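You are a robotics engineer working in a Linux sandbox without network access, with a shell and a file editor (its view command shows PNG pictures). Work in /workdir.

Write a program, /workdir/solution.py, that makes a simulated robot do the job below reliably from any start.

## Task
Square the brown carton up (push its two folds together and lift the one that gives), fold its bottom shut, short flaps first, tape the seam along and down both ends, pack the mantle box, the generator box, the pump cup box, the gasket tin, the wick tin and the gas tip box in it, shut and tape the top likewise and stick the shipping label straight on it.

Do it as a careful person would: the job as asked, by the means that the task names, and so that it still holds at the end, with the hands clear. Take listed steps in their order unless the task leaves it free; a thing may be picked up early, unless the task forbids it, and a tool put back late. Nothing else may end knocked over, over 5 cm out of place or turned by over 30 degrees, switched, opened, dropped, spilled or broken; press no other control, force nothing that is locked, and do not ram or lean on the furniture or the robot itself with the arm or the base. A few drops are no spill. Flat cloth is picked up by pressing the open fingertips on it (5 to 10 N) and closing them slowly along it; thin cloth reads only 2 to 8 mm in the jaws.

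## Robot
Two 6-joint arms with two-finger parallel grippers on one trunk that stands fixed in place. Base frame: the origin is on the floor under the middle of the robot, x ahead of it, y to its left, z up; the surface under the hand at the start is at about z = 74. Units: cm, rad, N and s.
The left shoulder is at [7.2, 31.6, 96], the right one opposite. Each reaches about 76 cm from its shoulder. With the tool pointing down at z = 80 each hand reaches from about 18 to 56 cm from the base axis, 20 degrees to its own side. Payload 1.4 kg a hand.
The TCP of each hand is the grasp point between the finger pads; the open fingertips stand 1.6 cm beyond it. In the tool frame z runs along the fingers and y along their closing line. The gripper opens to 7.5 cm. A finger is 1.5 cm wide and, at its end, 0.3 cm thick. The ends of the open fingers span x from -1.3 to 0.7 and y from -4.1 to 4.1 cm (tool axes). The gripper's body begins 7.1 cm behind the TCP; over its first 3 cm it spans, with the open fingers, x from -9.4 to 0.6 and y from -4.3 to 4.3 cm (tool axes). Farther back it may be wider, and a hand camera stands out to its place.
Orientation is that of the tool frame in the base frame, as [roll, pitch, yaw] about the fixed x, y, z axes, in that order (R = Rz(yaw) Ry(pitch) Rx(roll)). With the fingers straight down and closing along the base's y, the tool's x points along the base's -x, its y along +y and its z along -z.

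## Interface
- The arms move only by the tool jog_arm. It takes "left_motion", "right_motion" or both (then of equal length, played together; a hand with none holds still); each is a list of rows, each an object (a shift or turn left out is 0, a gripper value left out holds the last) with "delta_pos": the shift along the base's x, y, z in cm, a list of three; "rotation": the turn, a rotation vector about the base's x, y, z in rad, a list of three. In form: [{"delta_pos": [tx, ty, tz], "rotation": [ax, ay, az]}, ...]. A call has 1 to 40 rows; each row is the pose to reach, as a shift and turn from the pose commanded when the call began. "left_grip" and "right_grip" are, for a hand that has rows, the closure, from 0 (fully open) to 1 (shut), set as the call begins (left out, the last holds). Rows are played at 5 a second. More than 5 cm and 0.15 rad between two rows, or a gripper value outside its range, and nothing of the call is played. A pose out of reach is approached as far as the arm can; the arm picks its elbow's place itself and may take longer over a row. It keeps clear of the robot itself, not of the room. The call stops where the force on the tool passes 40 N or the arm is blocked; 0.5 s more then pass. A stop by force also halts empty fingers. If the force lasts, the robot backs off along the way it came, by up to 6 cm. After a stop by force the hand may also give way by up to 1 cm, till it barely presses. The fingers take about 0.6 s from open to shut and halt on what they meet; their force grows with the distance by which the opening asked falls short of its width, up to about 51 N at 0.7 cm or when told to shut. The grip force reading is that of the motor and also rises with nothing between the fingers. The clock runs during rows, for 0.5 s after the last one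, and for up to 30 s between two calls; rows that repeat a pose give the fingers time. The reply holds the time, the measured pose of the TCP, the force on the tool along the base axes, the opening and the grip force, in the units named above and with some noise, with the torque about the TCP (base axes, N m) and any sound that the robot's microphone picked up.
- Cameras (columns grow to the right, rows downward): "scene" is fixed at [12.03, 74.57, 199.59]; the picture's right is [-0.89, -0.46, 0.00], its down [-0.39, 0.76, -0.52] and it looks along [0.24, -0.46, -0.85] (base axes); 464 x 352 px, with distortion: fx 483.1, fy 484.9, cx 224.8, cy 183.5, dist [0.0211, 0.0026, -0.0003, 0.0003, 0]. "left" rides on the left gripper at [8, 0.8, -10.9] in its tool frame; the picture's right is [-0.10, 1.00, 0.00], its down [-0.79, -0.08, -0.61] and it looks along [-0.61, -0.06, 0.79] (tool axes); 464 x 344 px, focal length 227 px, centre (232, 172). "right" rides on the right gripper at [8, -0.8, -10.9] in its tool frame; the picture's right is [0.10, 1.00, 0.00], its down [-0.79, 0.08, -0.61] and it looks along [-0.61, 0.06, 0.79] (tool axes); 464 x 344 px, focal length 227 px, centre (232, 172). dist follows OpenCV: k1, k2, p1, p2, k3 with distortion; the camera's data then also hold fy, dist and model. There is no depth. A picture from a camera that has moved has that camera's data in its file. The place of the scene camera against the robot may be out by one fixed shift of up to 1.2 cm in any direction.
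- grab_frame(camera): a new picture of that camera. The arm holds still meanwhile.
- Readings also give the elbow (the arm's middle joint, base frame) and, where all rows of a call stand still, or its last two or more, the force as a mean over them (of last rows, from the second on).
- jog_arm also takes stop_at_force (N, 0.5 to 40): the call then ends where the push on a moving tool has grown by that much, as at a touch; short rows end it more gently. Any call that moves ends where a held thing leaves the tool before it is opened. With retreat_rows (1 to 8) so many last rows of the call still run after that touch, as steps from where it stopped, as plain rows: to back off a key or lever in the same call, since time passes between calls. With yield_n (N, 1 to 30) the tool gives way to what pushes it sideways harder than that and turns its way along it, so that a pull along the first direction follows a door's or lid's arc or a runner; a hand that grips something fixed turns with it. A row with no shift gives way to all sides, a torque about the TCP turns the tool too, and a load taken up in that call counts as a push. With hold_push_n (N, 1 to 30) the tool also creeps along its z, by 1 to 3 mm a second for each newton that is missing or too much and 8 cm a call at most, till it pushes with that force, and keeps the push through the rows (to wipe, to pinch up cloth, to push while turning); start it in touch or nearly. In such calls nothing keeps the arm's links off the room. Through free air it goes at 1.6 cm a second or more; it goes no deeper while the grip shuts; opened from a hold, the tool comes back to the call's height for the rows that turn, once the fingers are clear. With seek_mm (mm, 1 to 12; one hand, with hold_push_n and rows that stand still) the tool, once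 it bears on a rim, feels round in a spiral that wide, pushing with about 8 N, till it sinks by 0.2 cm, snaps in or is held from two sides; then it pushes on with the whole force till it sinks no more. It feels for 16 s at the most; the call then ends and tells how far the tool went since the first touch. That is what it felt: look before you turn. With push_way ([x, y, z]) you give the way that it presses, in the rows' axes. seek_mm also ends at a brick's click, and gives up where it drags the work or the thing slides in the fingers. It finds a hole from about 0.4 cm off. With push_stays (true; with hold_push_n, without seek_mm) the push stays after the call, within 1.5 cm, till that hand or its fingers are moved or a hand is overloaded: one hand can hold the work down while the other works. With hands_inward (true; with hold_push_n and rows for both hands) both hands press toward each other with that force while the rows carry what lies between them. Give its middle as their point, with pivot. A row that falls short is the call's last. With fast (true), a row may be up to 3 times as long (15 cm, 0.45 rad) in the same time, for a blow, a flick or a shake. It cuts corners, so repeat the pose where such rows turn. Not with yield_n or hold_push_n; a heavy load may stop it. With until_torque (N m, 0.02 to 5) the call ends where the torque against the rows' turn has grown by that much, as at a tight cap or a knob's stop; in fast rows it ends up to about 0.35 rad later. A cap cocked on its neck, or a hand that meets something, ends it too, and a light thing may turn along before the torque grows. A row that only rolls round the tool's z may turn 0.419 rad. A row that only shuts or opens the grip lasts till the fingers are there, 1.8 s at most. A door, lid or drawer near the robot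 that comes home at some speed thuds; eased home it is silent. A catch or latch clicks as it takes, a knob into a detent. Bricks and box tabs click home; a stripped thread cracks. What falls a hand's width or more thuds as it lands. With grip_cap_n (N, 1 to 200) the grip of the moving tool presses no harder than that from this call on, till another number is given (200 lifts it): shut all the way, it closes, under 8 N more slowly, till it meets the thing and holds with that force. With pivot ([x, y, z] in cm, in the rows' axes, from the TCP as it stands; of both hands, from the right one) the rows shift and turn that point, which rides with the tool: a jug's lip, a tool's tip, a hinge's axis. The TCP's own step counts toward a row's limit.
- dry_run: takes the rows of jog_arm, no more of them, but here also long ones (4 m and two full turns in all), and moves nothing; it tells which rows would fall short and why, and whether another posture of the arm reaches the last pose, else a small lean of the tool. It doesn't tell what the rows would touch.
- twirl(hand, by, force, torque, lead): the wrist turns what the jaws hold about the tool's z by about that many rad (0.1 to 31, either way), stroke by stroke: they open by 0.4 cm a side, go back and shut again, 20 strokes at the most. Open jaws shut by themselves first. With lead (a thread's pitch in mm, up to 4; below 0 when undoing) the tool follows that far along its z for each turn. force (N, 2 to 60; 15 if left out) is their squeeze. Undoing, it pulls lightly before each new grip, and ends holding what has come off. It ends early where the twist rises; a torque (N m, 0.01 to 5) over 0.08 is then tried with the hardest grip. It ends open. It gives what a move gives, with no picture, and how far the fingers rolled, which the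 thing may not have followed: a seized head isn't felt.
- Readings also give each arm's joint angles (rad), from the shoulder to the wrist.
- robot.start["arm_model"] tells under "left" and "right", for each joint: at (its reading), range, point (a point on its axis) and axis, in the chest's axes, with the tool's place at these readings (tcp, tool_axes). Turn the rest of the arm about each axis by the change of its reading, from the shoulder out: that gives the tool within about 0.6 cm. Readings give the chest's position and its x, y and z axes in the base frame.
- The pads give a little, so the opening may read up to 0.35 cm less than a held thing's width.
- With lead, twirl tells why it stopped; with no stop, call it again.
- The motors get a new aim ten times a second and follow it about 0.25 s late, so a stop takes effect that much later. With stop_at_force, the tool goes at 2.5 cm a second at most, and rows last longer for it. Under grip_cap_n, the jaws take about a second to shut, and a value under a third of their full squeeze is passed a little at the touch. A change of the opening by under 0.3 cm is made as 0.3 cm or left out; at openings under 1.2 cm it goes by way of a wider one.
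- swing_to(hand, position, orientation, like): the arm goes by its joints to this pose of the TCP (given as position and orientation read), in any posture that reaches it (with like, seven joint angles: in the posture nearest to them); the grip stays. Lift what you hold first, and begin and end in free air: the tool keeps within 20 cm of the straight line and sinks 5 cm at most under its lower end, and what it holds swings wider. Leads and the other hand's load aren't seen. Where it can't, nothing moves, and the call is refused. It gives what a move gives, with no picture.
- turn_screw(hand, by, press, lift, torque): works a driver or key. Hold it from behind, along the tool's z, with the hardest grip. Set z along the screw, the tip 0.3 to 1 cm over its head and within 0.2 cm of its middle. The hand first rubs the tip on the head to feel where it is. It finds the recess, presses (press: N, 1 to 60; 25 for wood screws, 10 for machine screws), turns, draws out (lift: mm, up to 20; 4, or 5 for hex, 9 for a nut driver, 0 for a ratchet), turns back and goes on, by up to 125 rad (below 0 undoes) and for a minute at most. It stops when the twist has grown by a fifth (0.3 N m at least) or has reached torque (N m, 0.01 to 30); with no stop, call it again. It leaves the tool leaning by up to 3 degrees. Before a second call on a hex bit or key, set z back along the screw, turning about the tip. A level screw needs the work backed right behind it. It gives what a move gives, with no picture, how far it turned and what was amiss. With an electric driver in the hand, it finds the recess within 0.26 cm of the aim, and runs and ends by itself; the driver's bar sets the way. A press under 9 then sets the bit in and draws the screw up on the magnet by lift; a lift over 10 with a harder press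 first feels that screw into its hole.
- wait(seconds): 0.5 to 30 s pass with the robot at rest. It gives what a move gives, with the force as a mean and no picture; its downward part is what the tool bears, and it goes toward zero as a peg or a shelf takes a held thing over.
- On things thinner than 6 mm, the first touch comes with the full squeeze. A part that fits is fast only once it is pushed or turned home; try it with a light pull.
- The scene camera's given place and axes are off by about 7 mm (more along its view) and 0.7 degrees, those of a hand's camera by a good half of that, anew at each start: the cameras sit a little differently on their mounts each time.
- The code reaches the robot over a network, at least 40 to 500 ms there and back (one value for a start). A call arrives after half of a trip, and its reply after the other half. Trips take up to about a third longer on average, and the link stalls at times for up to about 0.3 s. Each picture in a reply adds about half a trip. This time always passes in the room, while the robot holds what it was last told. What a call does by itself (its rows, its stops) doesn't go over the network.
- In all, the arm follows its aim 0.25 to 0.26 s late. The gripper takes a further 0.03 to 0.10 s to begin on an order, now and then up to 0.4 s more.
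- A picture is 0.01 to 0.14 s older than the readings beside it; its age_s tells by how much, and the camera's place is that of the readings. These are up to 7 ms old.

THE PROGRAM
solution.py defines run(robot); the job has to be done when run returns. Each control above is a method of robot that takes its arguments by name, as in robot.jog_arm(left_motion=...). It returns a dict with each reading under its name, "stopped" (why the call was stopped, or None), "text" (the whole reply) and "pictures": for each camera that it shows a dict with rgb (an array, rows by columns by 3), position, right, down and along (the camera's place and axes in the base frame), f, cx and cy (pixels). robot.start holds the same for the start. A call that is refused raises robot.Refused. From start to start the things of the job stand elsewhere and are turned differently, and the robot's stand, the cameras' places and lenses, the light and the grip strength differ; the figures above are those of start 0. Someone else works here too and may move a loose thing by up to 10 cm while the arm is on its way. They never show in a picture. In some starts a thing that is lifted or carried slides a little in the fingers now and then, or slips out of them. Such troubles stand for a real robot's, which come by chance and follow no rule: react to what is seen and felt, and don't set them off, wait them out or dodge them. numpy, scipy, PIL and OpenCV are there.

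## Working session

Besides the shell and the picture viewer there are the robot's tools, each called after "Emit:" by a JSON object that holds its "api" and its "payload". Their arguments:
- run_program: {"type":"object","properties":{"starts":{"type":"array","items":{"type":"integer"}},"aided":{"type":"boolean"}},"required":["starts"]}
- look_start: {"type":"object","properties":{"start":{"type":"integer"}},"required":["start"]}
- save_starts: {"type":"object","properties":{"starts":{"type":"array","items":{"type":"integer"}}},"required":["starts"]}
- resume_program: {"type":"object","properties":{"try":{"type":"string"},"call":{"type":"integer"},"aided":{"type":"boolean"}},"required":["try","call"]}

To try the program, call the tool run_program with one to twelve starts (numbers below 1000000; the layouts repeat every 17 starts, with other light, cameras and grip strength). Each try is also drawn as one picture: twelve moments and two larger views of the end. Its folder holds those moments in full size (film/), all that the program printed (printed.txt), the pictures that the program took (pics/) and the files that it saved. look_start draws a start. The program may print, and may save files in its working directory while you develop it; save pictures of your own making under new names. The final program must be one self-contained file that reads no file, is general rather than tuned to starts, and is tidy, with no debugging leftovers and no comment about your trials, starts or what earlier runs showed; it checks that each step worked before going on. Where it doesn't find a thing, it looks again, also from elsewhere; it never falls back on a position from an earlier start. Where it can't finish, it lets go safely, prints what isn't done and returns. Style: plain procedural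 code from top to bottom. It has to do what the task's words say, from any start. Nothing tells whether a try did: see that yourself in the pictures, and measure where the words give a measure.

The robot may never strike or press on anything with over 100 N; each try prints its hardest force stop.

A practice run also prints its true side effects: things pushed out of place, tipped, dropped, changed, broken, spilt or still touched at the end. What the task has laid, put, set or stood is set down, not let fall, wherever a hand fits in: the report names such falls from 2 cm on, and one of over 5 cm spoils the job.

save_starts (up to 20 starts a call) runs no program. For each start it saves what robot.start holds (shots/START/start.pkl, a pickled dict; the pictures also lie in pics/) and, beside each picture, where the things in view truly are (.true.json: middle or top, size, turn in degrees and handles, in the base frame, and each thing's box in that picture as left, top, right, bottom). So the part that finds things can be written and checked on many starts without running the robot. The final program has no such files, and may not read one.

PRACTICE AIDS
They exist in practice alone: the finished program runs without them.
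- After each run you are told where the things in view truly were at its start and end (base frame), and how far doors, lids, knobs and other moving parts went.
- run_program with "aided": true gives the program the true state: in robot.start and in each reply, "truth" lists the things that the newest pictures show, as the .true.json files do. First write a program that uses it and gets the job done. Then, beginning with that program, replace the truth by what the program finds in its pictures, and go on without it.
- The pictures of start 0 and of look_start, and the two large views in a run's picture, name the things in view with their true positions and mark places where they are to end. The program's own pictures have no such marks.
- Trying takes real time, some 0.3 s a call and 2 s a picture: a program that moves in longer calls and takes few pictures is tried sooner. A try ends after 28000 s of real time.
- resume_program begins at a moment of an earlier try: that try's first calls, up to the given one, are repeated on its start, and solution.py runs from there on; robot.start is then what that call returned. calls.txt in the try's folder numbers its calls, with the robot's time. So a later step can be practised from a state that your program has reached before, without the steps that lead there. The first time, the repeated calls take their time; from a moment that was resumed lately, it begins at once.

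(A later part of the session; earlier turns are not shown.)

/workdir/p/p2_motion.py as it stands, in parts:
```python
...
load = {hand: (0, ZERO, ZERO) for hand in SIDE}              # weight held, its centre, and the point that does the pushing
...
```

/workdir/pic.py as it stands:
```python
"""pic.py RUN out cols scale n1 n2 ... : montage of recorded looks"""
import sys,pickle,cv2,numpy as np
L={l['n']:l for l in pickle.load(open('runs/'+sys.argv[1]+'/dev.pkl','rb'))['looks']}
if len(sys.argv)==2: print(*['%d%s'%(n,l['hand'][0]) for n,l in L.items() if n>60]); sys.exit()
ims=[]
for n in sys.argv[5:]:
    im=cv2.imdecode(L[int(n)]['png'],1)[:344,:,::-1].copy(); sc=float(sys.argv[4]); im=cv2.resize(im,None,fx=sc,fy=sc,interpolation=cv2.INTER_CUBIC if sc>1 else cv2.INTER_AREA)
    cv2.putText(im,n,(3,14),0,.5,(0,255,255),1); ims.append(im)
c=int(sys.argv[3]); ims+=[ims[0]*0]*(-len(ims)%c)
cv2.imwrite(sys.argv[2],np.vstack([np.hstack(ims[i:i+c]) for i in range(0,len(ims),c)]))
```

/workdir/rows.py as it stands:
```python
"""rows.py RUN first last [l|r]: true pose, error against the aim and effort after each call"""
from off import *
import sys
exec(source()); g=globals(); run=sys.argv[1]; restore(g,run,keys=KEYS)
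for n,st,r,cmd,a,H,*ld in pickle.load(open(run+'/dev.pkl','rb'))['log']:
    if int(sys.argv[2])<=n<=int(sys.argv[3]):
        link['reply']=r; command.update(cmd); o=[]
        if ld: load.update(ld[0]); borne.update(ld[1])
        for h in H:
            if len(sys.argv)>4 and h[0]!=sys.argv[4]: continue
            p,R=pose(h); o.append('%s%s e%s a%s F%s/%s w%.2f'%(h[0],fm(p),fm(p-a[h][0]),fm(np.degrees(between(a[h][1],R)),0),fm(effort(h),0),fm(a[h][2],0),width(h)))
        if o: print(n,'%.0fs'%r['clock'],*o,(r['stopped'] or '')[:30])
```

```bash
cd /workdir; cat lc.sh; for s in 30 33 37 38 39 40 41 42; do echo "== $s"; grep -E '^[0-9]+ (!|FAIL|tape|label (end|score)|> slide|> draw|items|breadth)' runs/143_start$s/log.txt | grep -v 'left the tool.*fold' | cut -c1-210; done
```

```text
#!/bin/bash
# lc.sh RUN [from call or stage] [regex of lines to keep]: compact log; est shown only when it differs from the truth
python3 - "$@" <<'P'
import sys,glob,re,numpy as np
a=sys.argv+['0','.'][len(sys.argv)-2:]
for d in sorted(glob.glob('runs/%s%s'%(a[1],'' if '_' in a[1] else '_start*')),key=lambda d:int(d.split('start')[1])):
    o=[]; on=a[2].isdigit()
    for l in open(d+'/log.txt'):
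        n,l=l.strip().split(' ',1)
        on=on or l=='-- '+a[2]
        if not l.startswith('FAILED') and (not on or a[2].isdigit() and int(n)<int(a[2]) or not re.search(a[3],l)): continue
        if l.startswith('carton'):
            w=l.replace('[',' ').replace(']',' ').split(); e=np.array(w[1:9],float); t=np.array(w[11:19],float)
            bad=(np.abs(e-t)>(.8,.8,3,4,28,28,10,10)).any() or float(w[9])<.18
            l=l[7:] if bad else '(%.1f %.1f %.0f %.0f)'%tuple(t[:4])+' '.join('%.0f'%a for a in t[4:])
        elif l.startswith('flat'): l='flat'
        elif l.startswith('>'): l=l.replace('_flap','').replace("{'",'').replace("'",'').replace('}','').replace(' ','')
        elif l.startswith('--'): l=l[3:].upper()
        o.append(('\n  ' if l.startswith(('gun [','item')) else '')+(n+':' if l[0] in '([!' else '')+l[:130])
    s=' '.join(o); print('==',d.split('start')[1],s if len(s)<3500 else s[:1700]+' ... '+s[-1700:])
P
== 30
158 breadth 79.1 0.0
167 breadth 79.1 0.0
197 tape [113 64 63 67 68 51 53]
296 items  man[-2.2 2.3 76.1]4 gen[-2.3 -2.7 75.8]4 pum[-0.8 -2.8 78.3]4 gas[4.9 3.0 75.9]0 wic[-0.3 3.5 79.1]4 gas[4.5 -2.6 76.0]0
384 breadth 80.9 0.4
393 breadth 80.0 -0.2
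423 tape [66 67 65 63 66 46 47]
453 label end ([45.0, -2.2, 84.5], -81.0, 0, [84.5, 84.5]) [-0.3 3.5 -2.0]
456 label score 0.68
== 33
158 breadth 89.8 0.0
167 breadth 90.1 0.0
197 tape [72 68 67 68 68 48 47]
296 items  man[-1.9 2.2 76.1]4 gen[-2.7 -2.6 75.9]4 pum[-0.7 -2.4 78.3]4 wic[0.2 2.9 79.1]4 gas[4.8 -2.9 76.0]0
375 breadth 91.6 0.3
384 breadth 90.8 -0.1
388 !  heard: snap, rip
414 tape [67 67 66 65 66 43 46]
444 label end ([44.6, -2.1, 84.5], -82.0, 0, [84.5, 84.6]) [-0.4 2.7 -2.0]
447 label score 0.81
== 37
158 breadth 85.4 0.0
167 breadth 86.1 0.1
197 tape [82 68 67 66 67 51 49]
306 items  man[-2.0 1.9 76.1]4 gen[-2.5 -2.8 75.9]4 pum[-0.8 -2.7 78.3]4 gas[4.6 2.7 75.9]0 wic[-0.3 3.3 79.1]4 gas[4.2 -3.1 76.0]0
394 breadth 83.9 -0.3
403 breadth 84.1 0.0
433 tape [67 68 67 66 66 51 49]
463 label end ([44.3, -3.9, 84.5], -81.0, 0, [84.4, 84.6]) [-0.2 2.8 -2.0]
466 label score 0.81
== 38
158 breadth 100.7 0.0
167 breadth 101.9 0.2
195 tape [71 69 68 65 64 57 50]
304 items  man[-1.6 2.0 76.1]4 gen[-2.6 -2.8 75.9]4 pum[-0.6 -2.8 78.3]4 gas[4.5 2.7 75.9]0 wic[-0.8 2.8 79.1]4 gas[4.4 -3.0 76.0]0
334 ! stopped in row 3 (right hand): the held thing left the tool; the commanded pose is now the measured one 
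354 !  right hand out of reach, approached as far as the arm can: row 1 (row 1: the arm can't take that pose from this posture; short by 0.0 cm and 0.052 rad
356 ! realign
394 breadth 99.6 -0.2
403 breadth 98.9 -0.1
433 tape [68 67 65 64 65 52 51]
464 label end ([42.8, -2.0, 84.6], -82.0, 0, [84.5, 84.7]) [-0.2 3.4 -2.0]
467 label score 0.70
== 39
158 breadth 91.5 0.0
167 breadth 92.1 0.1
197 tape [79 69 69 66 67 52 50]
318 items  man[-1.3 2.1 76.1]4 gen[-2.5 -2.7 75.9]4 pum[-0.6 -2.5 78.3]4 gas[4.8 2.8 75.9]0 wic[-0.2 3.4 79.1]4 gas[4.4 -2.6 76.0]0
387 > draw
387 > slide_to [43. -6. 10.]
404 breadth 90.5 -0.2
413 breadth 90.0 -0.1
443 tape [70 68 66 64 66 50 51]
474 label end ([43.8, -3.2, 84.5], -83.0, 0, [84.5, 84.5]) [-0.0 2.9 -3.0]
477 label score 0.75
== 40
158 breadth 84.8 0.0
167 breadth 85.1 0.0
197 tape [69 67 66 64 67 47 46]
296 items  man[-1.9 2.3 76.1]4 gen[-2.6 -2.4 75.9]4 pum[-0.7 -2.7 78.3]4 gas[4.6 2.9 75.9]0 wic[-0.0 3.4 79.1]4 gas[4.1 -3.0 76.0]0
326 ! stopped in row 2 (right hand): the held thing left the tool; the commanded pose is now the measured one 
327 ! stopped in row 5 (right hand): the held thing left the tool; the commanded pose is now the measured one 
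384 breadth 82.5 -0.4
393 breadth 84.7 0.4
423 tape [67 67 64 62 67 47 44]
454 label end ([43.7, -2.6, 84.5], -79.0, 0, [84.5, 84.5]) [-0.0 3.5 -2.0]
457 label score 0.80
== 41
190 breadth 82.4 0.0
199 breadth 82.2 -0.0
229 tape [68 66 66 64 66 52 48]
328 items  man[-1.9 2.0 76.1]4 gen[-2.6 -2.7 75.9]4 pum[-0.5 -2.8 78.3]4 gas[4.1 2.7 75.9]0 wic[-0.3 3.4 79.1]4 gas[4.3 -3.0 76.0]0
415 breadth 81.8 -0.1
424 breadth 81.0 -0.2
454 tape [67 66 64 62 65 50 49]
484 label end ([42.8, -2.8, 84.5], -83.0, 0, [84.5, 84.5]) [-0.0 3.3 -4.0]
487 label score 0.80
== 42
157 breadth 79.4 0.0
166 breadth 59.4 -4.6
180 !  right hand out of reach, approached as far as the arm can: row 1 (row 1: the arm can't take that pose from this posture; short by 0.0 cm and 0.052 rad
182 ! realign
195 ! stopped in row 1 (right hand): the force on the tool passed its limit at 40 N (the readings are from after the 
196 breadth 75.4 -0.8
205 breadth 1.0 -69.2
217 ! stopped in row 11 (right hand): the force on the tool passed its limit at 40 N (the readings are from after th 
218 ! stopped in row 4 (right hand): the force on the tool passed its limit at 41 N (the readings are from after the 
233 breadth 79.8 0.9
242 breadth 79.2 -0.1
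272 tape [69 67 67 66 66 53 53]
351 ! stopped in row 5 (left hand): the held thing left the tool; the commanded pose is now the measured one 
378 items  man[-1.8 2.1 76.1]4 gen[-2.6 -2.7 75.9]4 pum[-0.8 -2.7 78.3]4 gas[4.7 2.6 75.9]0 wic[-0.4 3.4 79.1]4 gas[4.5 -2.9 76.0]0
466 breadth 80.0 0.1
475 breadth 78.7 -0.3
505 tape [66 68 64 61 63 52 47]
536 label end ([46.2, -2.3, 84.5], -82.0, 0, [84.4, 84.5]) [-0.3 3.6 -1.0]
539 label score 0.77
```

```bash
cd /workdir; sed -n '/-- tape_seam$/,/-- turn_over/p' runs/143_start42/log.txt | cut -c1-250; python3 pic.py 143_start42 | tr ' ' '\n' | awk '$1+0>147 && $1+0<245' | tr '\n' ' '; python3 rows.py runs/143_start42 152 222 r | cut -c1-130
```

```text
148 -- tape_seam
150 gun at [54.4 -35.9 -0.6] 0.67 [54.5 -35.9 78.1]
157 breadth 79.4 0.0
163 held 0.56
166 breadth 59.4 -4.6
169 gun [12.7 -5.2 5.0] est [12.6 1.2 -5.0] 4 true [12.4 4.2 -3.3] 5 side 3 skew -1/-1 F [-6 -0 -1] [39.1 -6.6] [13 1 90 90 90 90]
170 heard
171 heard
180 !  right hand out of reach, approached as far as the arm can: row 1 (row 1: the arm can't take that pose from this posture; short by 0.0 cm and 0.052 rad
182 ! realign
186 carton [39.0 -5.8] [14 -2 90 90 53 65] 0.28 true [39.0 -6.3] [13 -1 90 88 53 53] z86.6
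188 gun at [55.1 -36.2 -1.0] 0.67 [55.3 -36.0 78.1]
195 ! stopped in row 1 (right hand): the force on the tool passed its limit at 40 N (the readings are from after the 
196 breadth 75.4 -0.8
202 held 0.46
205 breadth 1.0 -69.2
208 gun [12.7 -5.2 5.0] est [6.8 4.1 -1.9] -7 true None F [-5 -3 -2] [39.1 -6.5] [13 -0 90 90 90 90]
209 heard
210 heard
217 ! stopped in row 11 (right hand): the force on the tool passed its limit at 40 N (the readings are from after th 
218 ! stopped in row 4 (right hand): the force on the tool passed its limit at 41 N (the readings are from after the 
223 carton [39.1 -5.6] [13 -3 90 90 54 64] 0.29 true [39.2 -6.1] [13 -2 90 88 53 53] z86.6
225 gun at [57.5 -36.0 -0.8] 0.67 [57.5 -36.1 78.1]
233 breadth 79.8 0.9
239 held 0.50
242 breadth 79.2 -0.1
245 gun [12.7 -5.2 5.0]rip est [12.6 -0.4 -4.8] 5 true [12.4 -0.5 -4.6] 6 side 1 skew -2/-2 F [-6 -1 0] [39.1 -6.3] [12 -1 90 90 90 90]
246 heard rip
249 gun [9.0 1.1 15.0]rip est [8.5 -1.0 1.2] 15 true [8.3 -1.2 1.1] 16 side 0 skew 0/-0 F [-0 -1 -8] [39.2 -6.3] [13 -1 90 90 90 90]
254 gun [-2.5 1.1 44.0]rip est [-2.5 -0.9 1.5] 46 true [-2.6 -1.1 1.1] 46 side 1 skew 1/-0 F [-3 -3 -7] [39.3 -6.3] [13 nan 90 90 90 90]
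257 heard rip rip
258 heard rip rip snap
270 carton [40.5 -6.5] [18 -3 90 90 90 89] 0.24 true [40.6 -6.9] [17 -1 90 90 90 90] z86.6
272 tape [69 67 67 66 66 53 53]
272 -- turn_over
148r 150r 152r 157r 166r 168s 169r 185l 186r 188r 190r 196r 205r 207s 208r 222l 223r 225r 227r 233r 242r 244s 153 339s r[35.1 -32.6 81.6] e[-0.1 -0.1 0.0] a[0 0 -0] F[0 -0 -0]/[0 0 0] w6.00 
154 341s r[35.5 -32.4 77.7] e[-0.5 0.2 0.0] a[0 1 -0] F[1 -0 -3]/[0 0 0] w6.00 
155 342s r[35.8 -32.6 77.6] e[-0.2 0.0 -0.1] a[0 0 0] F[1 -1 -2]/[0 0 0] w6.00 
156 344s r[35.8 -32.7 77.6] e[-0.2 -0.1 -0.1] a[-0 0 0] F[1 -0 -2]/[0 0 0] w2.17 
158 348s r[36.5 -32.8 88.7] e[0.5 -0.2 -0.0] a[-0 -1 0] F[-2 0 1]/[0 0 0] w2.17 
164 367s r[50.2 -11.5 112.9] e[-1.1 -8.3 3.0] a[2 -11 -6] F[1 1 -2]/[0 0 0] w2.17 
165 369s r[51.7 -2.9 109.5] e[0.4 0.2 -0.4] a[1 0 -0] F[-1 -1 -1]/[0 0 0] w2.17 
167 374s r[52.7 -1.7 106.5] e[0.2 0.2 0.2] a[0 1 -0] F[-6 -1 -1]/[-6 -1 0] w2.17 
170 376s r[51.8 -1.9 107.2] e[0.5 0.3 -1.1] a[-0 1 -0] F[-5 -1 -0]/[-6 -1 0] w2.17 
171 378s r[52.5 -1.7 108.6] e[0.2 0.2 0.3] a[0 -1 -0] F[0 1 -1]/[0 0 0] w2.17 
172 382s r[45.1 -21.1 111.5] e[0.2 -0.1 -0.6] a[-2 1 -0] F[-3 -1 2]/[0 0 0] w2.17 
175 397s r[36.1 -32.7 85.5] e[0.1 -0.1 -0.2] a[-0 -0 0] F[4 -1 -4]/[0 0 0] w2.17 
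176 398s r[36.2 -32.6 85.6] e[0.3 0.0 -0.1] a[-0 -0 -0] F[-1 0 1]/[0 0 0] w2.17 
177 399s r[36.2 -32.7 86.0] e[0.3 -0.1 0.3] a[-0 -1 -0] F[0 0 -1]/[0 0 0] w2.17 
178 402s r[37.0 -32.7 80.1] e[1.0 -0.1 2.1] a[-0 -2 0] F[17 -2 -15]/[0 0 0] w2.17 
179 405s r[37.0 -32.8 80.1] e[1.1 -0.2 2.4] a[-0 -2 -0] F[6 -0 -22]/[0 0 0] w2.17 
180 407s r[37.2 -32.8 80.4] e[1.2 -0.2 2.7] a[-0 -3 -0] F[7 -0 -25]/[0 0 0] w5.28 
181 408s r[37.2 -32.8 80.4] e[1.2 -0.2 2.7] a[-0 -3 -0] F[7 -0 -25]/[0 0 0] w5.28 
183 412s r[36.2 -32.6 97.8] e[1.8 -0.0 2.3] a[0 -4 0] F[3 -0 -13]/[0 0 0] w5.28 
184 415s r[28.0 -20.7 115.6] e[1.5 -0.1 2.6] a[2 -3 -1] F[8 7 -21]/[0 0 0] w7.48 
187 420s r[34.4 -32.2 98.2] e[1.5 -0.0 2.5] a[-1 -3 1] F[5 -2 -19]/[0 0 0] w7.48 
189 423s r[35.3 -32.9 89.2] e[1.7 -0.1 2.5] a[-0 -4 -0] F[10 -0 -17]/[0 0 0] w7.48 
191 425s r[37.5 -32.7 83.9] e[1.6 0.1 2.3] a[0 -4 0] F[3 -1 -13]/[0 0 0] w5.97 
192 427s r[37.8 -32.6 80.6] e[1.2 0.2 2.9] a[0 -3 0] F[6 -1 -23]/[0 0 0] w5.97 
193 428s r[39.7 -32.5 80.4] e[3.0 0.3 2.7] a[1 -7 1] F[10 -2 -38]/[0 0 0] w5.97 
194 429s r[39.5 -32.5 80.0] e[2.9 0.4 2.3] a[1 -7 1] F[12 -3 -52]/[0 0 0] w5.97 
195 430s r[40.0 -32.1 79.5] e[3.4 0.7 1.8] a[2 -8 0] F[10 -3 -48]/[0 0 0] w2.20 stopped in row 1 (right hand):
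197 435s r[37.9 -32.8 89.6] e[1.2 0.0 0.9] a[0 -3 1] F[-1 -0 -2]/[0 0 0] w2.35 
203 453s r[48.9 -11.3 115.7] e[-2.4 -8.5 5.8] a[9 -14 -5] F[2 1 -6]/[0 0 0] w2.35 
204 455s r[49.8 -3.0 113.4] e[-1.4 -0.2 3.5] a[8 -4 2] F[-3 -4 -4]/[0 0 0] w2.35 
206 460s r[50.6 -1.3 108.8] e[-1.8 0.3 2.5] a[4 14 -0] F[-4 -4 -2]/[-6 -1 0] w2.35 
209 462s r[49.0 -1.7 110.2] e[-1.4 0.3 1.9] a[4 11 0] F[-2 -3 -3]/[-6 -1 0] w2.35 
210 464s r[50.4 -1.6 111.0] e[-1.0 0.2 2.7] a[7 -2 1] F[-3 -4 -3]/[0 0 0] w2.35 
211 469s r[44.4 -20.6 114.0] e[-0.8 0.2 1.9] a[4 -4 0] F[9 3 -8]/[0 0 0] w2.35 
214 484s r[37.2 -32.5 86.3] e[1.2 0.1 0.6] a[0 -3 0] F[2 -1 -4]/[0 0 0] w2.35 
215 485s r[36.9 -32.7 85.7] e[0.9 -0.1 -0.0] a[-0 -2 0] F[2 -1 -4]/[0 0 0] w2.35 
216 486s r[36.1 -32.7 85.6] e[0.1 -0.1 -0.1] a[-0 -0 -0] F[-1 -0 -1]/[0 0 0] w2.35 
217 489s r[35.6 -32.7 81.9] e[-0.4 -0.1 3.9] a[-0 0 -0] F[37 -6 -35]/[0 0 0] w2.35 stopped in row 11 (right hand)
218 490s r[35.4 -32.6 81.9] e[-0.6 0.0 4.2] a[0 1 0] F[12 -1 -41]/[0 0 0] w2.35 stopped in row 4 (right hand):
219 492s r[35.4 -32.6 81.3] e[0.1 -0.0 -0.2] a[-0 -0 -0] F[-0 0 0]/[0 0 0] w5.34 
220 494s r[34.4 -32.6 95.0] e[-0.0 -0.0 -0.5] a[0 0 -0] F[-2 0 6]/[0 0 0] w5.34 
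221 498s r[26.4 -20.5 112.5] e[-0.1 -0.0 -0.5] a[0 -1 -0] F[-4 -3 8]/[0 0 0] w7.51 
```

```bash
cd /workdir; python3 - <<'E'
import pickle,numpy as np
np.set_printoptions(precision=3,suppress=True,linewidth=170)
g={}; exec(open('off.py').read(),g); G={}; exec(g['source'](),G); g['restore'](G,'runs/143_start42')
L=pickle.load(open('runs/143_start42/dev.pkl','rb'))['log']
for l in L:
    if l[0] in (177,178,179,180,181,183,184):
        r=l[2]; q=np.delete(r['right_joint angles'],2); qc=G['inverse']('right',*l[3]['right'][:2])
        print(l[0], r['right_position'], r['right_contact_force'], 'q',q,'cmd-q',qc-q, '|', ' '.join(x for x in r['text'].split('\n') if not x.startswith(('clock','left','right_','chest')))[:420])
L=pickle.load(open('runs/143_start38/dev.pkl','rb'))['log']
for l in L:
    if l[0] in (353,354,355,357,358):
        r=l[2]; q=np.delete(r['right_joint angles'],2); qc=G['inverse']('right',*l[3]['right'][:2])
        print(l[0], r['right_position'], r['right_contact_force'], 'q',q,'cmd-q',qc-q, '|', ' '.join(x for x in r['text'].split('\n') if not x.startswith(('clock','left','right_','chest')))[:420])
E
python3 pic.py 143_start42 t0.png 4 0.85 157 166 168 169 196 205 207 208
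```

```text
177 [36.49, -32.91, 85.94] [-0.5, 0.2, -6.5] q [-0.1   0.12  2.19  0.52  1.54 -0.1 ] cmd-q [-0.   -0.03 -0.02 -0.04 -0.01 -0.  ] | right joints allow a turn about the tool's z of: [2.269, -1.92]
178 [37.25, -32.94, 79.92] [-4.5, 0.1, 16.5] q [-0.1   0.28  2.29  0.24  1.53 -0.11] cmd-q [-0.    0.05  0.02 -0.09 -0.01  0.  ] | right joints allow a turn about the tool's z of: [2.269, -1.92]
179 [37.18, -33.03, 79.84] [-4.1, 0.3, 22.3] q [-0.1   0.28  2.29  0.24  1.53 -0.11] cmd-q [ 0.    0.08  0.04 -0.07  0.    0.  ] | right joints allow a turn about the tool's z of: [2.269, -1.92]
180 [37.25, -33.05, 80.04] [-0.4, 0.5, 0.4] q [-0.1   0.27  2.29  0.24  1.53 -0.11] cmd-q [ 0.    0.08  0.04 -0.07  0.    0.  ] | right hand out of reach, approached as far as the arm can: row 1 (row 1: the arm can't take that pose from this posture; short by 0.0 cm and 0.052 rad) right joints allow a turn about the tool's z of: [2.269, -1.92]
181 [37.25, -33.05, 80.05] [-0.2, -0.4, -0.1] q [-0.1   0.27  2.29  0.24  1.53 -0.11] cmd-q [ 0.    0.08  0.04 -0.07  0.    0.  ] | right joints allow a turn about the tool's z of: [2.269, -1.92]
183 [36.23, -32.92, 97.61] [0.0, 0.5, -2.6] q [-0.11 -0.04  1.88  0.95  1.52 -0.11] cmd-q [-0.   -0.02  0.08 -0.02  0.01  0.  ] | right joints allow a turn about the tool's z of: [2.269, -1.92] stops so far: 1, the hardest at 40 N
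184 [27.91, -20.68, 115.44] [0.3, -1.3, -3.3] q [ 0.18 -0.28  1.41  1.46  1.15 -0.43] cmd-q [ 0.05 -0.06  0.11 -0.02  0.04  0.01] | right joints allow a turn about the tool's z of: [2.793, -1.745] stops so far: 1, the hardest at 40 N
353 [51.94, -9.08, 81.57] [11.3, 6.5, -0.4] q [ 0.54  1.07  0.88  1.11  1.67 -1.14] cmd-q [ 0.01 -0.11  0.16 -0.09  0.02  0.01] | right joints allow a turn about the tool's z of: [3.316, -0.873]
354 [51.92, -9.1, 81.52] [0.5, 0.3, 0.9] q [ 0.54  1.07  0.88  1.11  1.67 -1.14] cmd-q [ 0.01 -0.14  0.12 -0.04  0.02  0.01] | right hand out of reach, approached as far as the arm can: row 1 (row 1: the arm can't take that pose from this posture; short by 0.0 cm and 0.052 rad) right joints allow a turn about the tool's z of: [3.316, -0.873]
355 [52.67, -8.65, 84.15] [0.4, 0.2, -0.8] q [ 0.54  1.12  0.68  1.26  1.67 -1.14] cmd-q [ 0.01 -0.19  0.32 -0.18  0.02  0.01] | right joints allow a turn about the tool's z of: [0.349, -0.873]
357 [51.92, -8.96, 86.64] [7.6, 3.4, -2.1] q [ 0.55  0.97  0.87  1.17  1.68 -1.13] cmd-q [ 0.   -0.12  0.15 -0.05  0.01  0.  ] | right joints allow a turn about the tool's z of: [1.571, -0.873]
358 [52.04, -9.08, 96.1] [3.8, 1.0, -0.5] q [ 0.55  0.77  0.88  1.2   1.7  -1.13] cmd-q [ 0.01 -0.1   0.11 -0.02  0.01  0.01] | right joints allow a turn about the tool's z of: [1.047, -0.873]
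```

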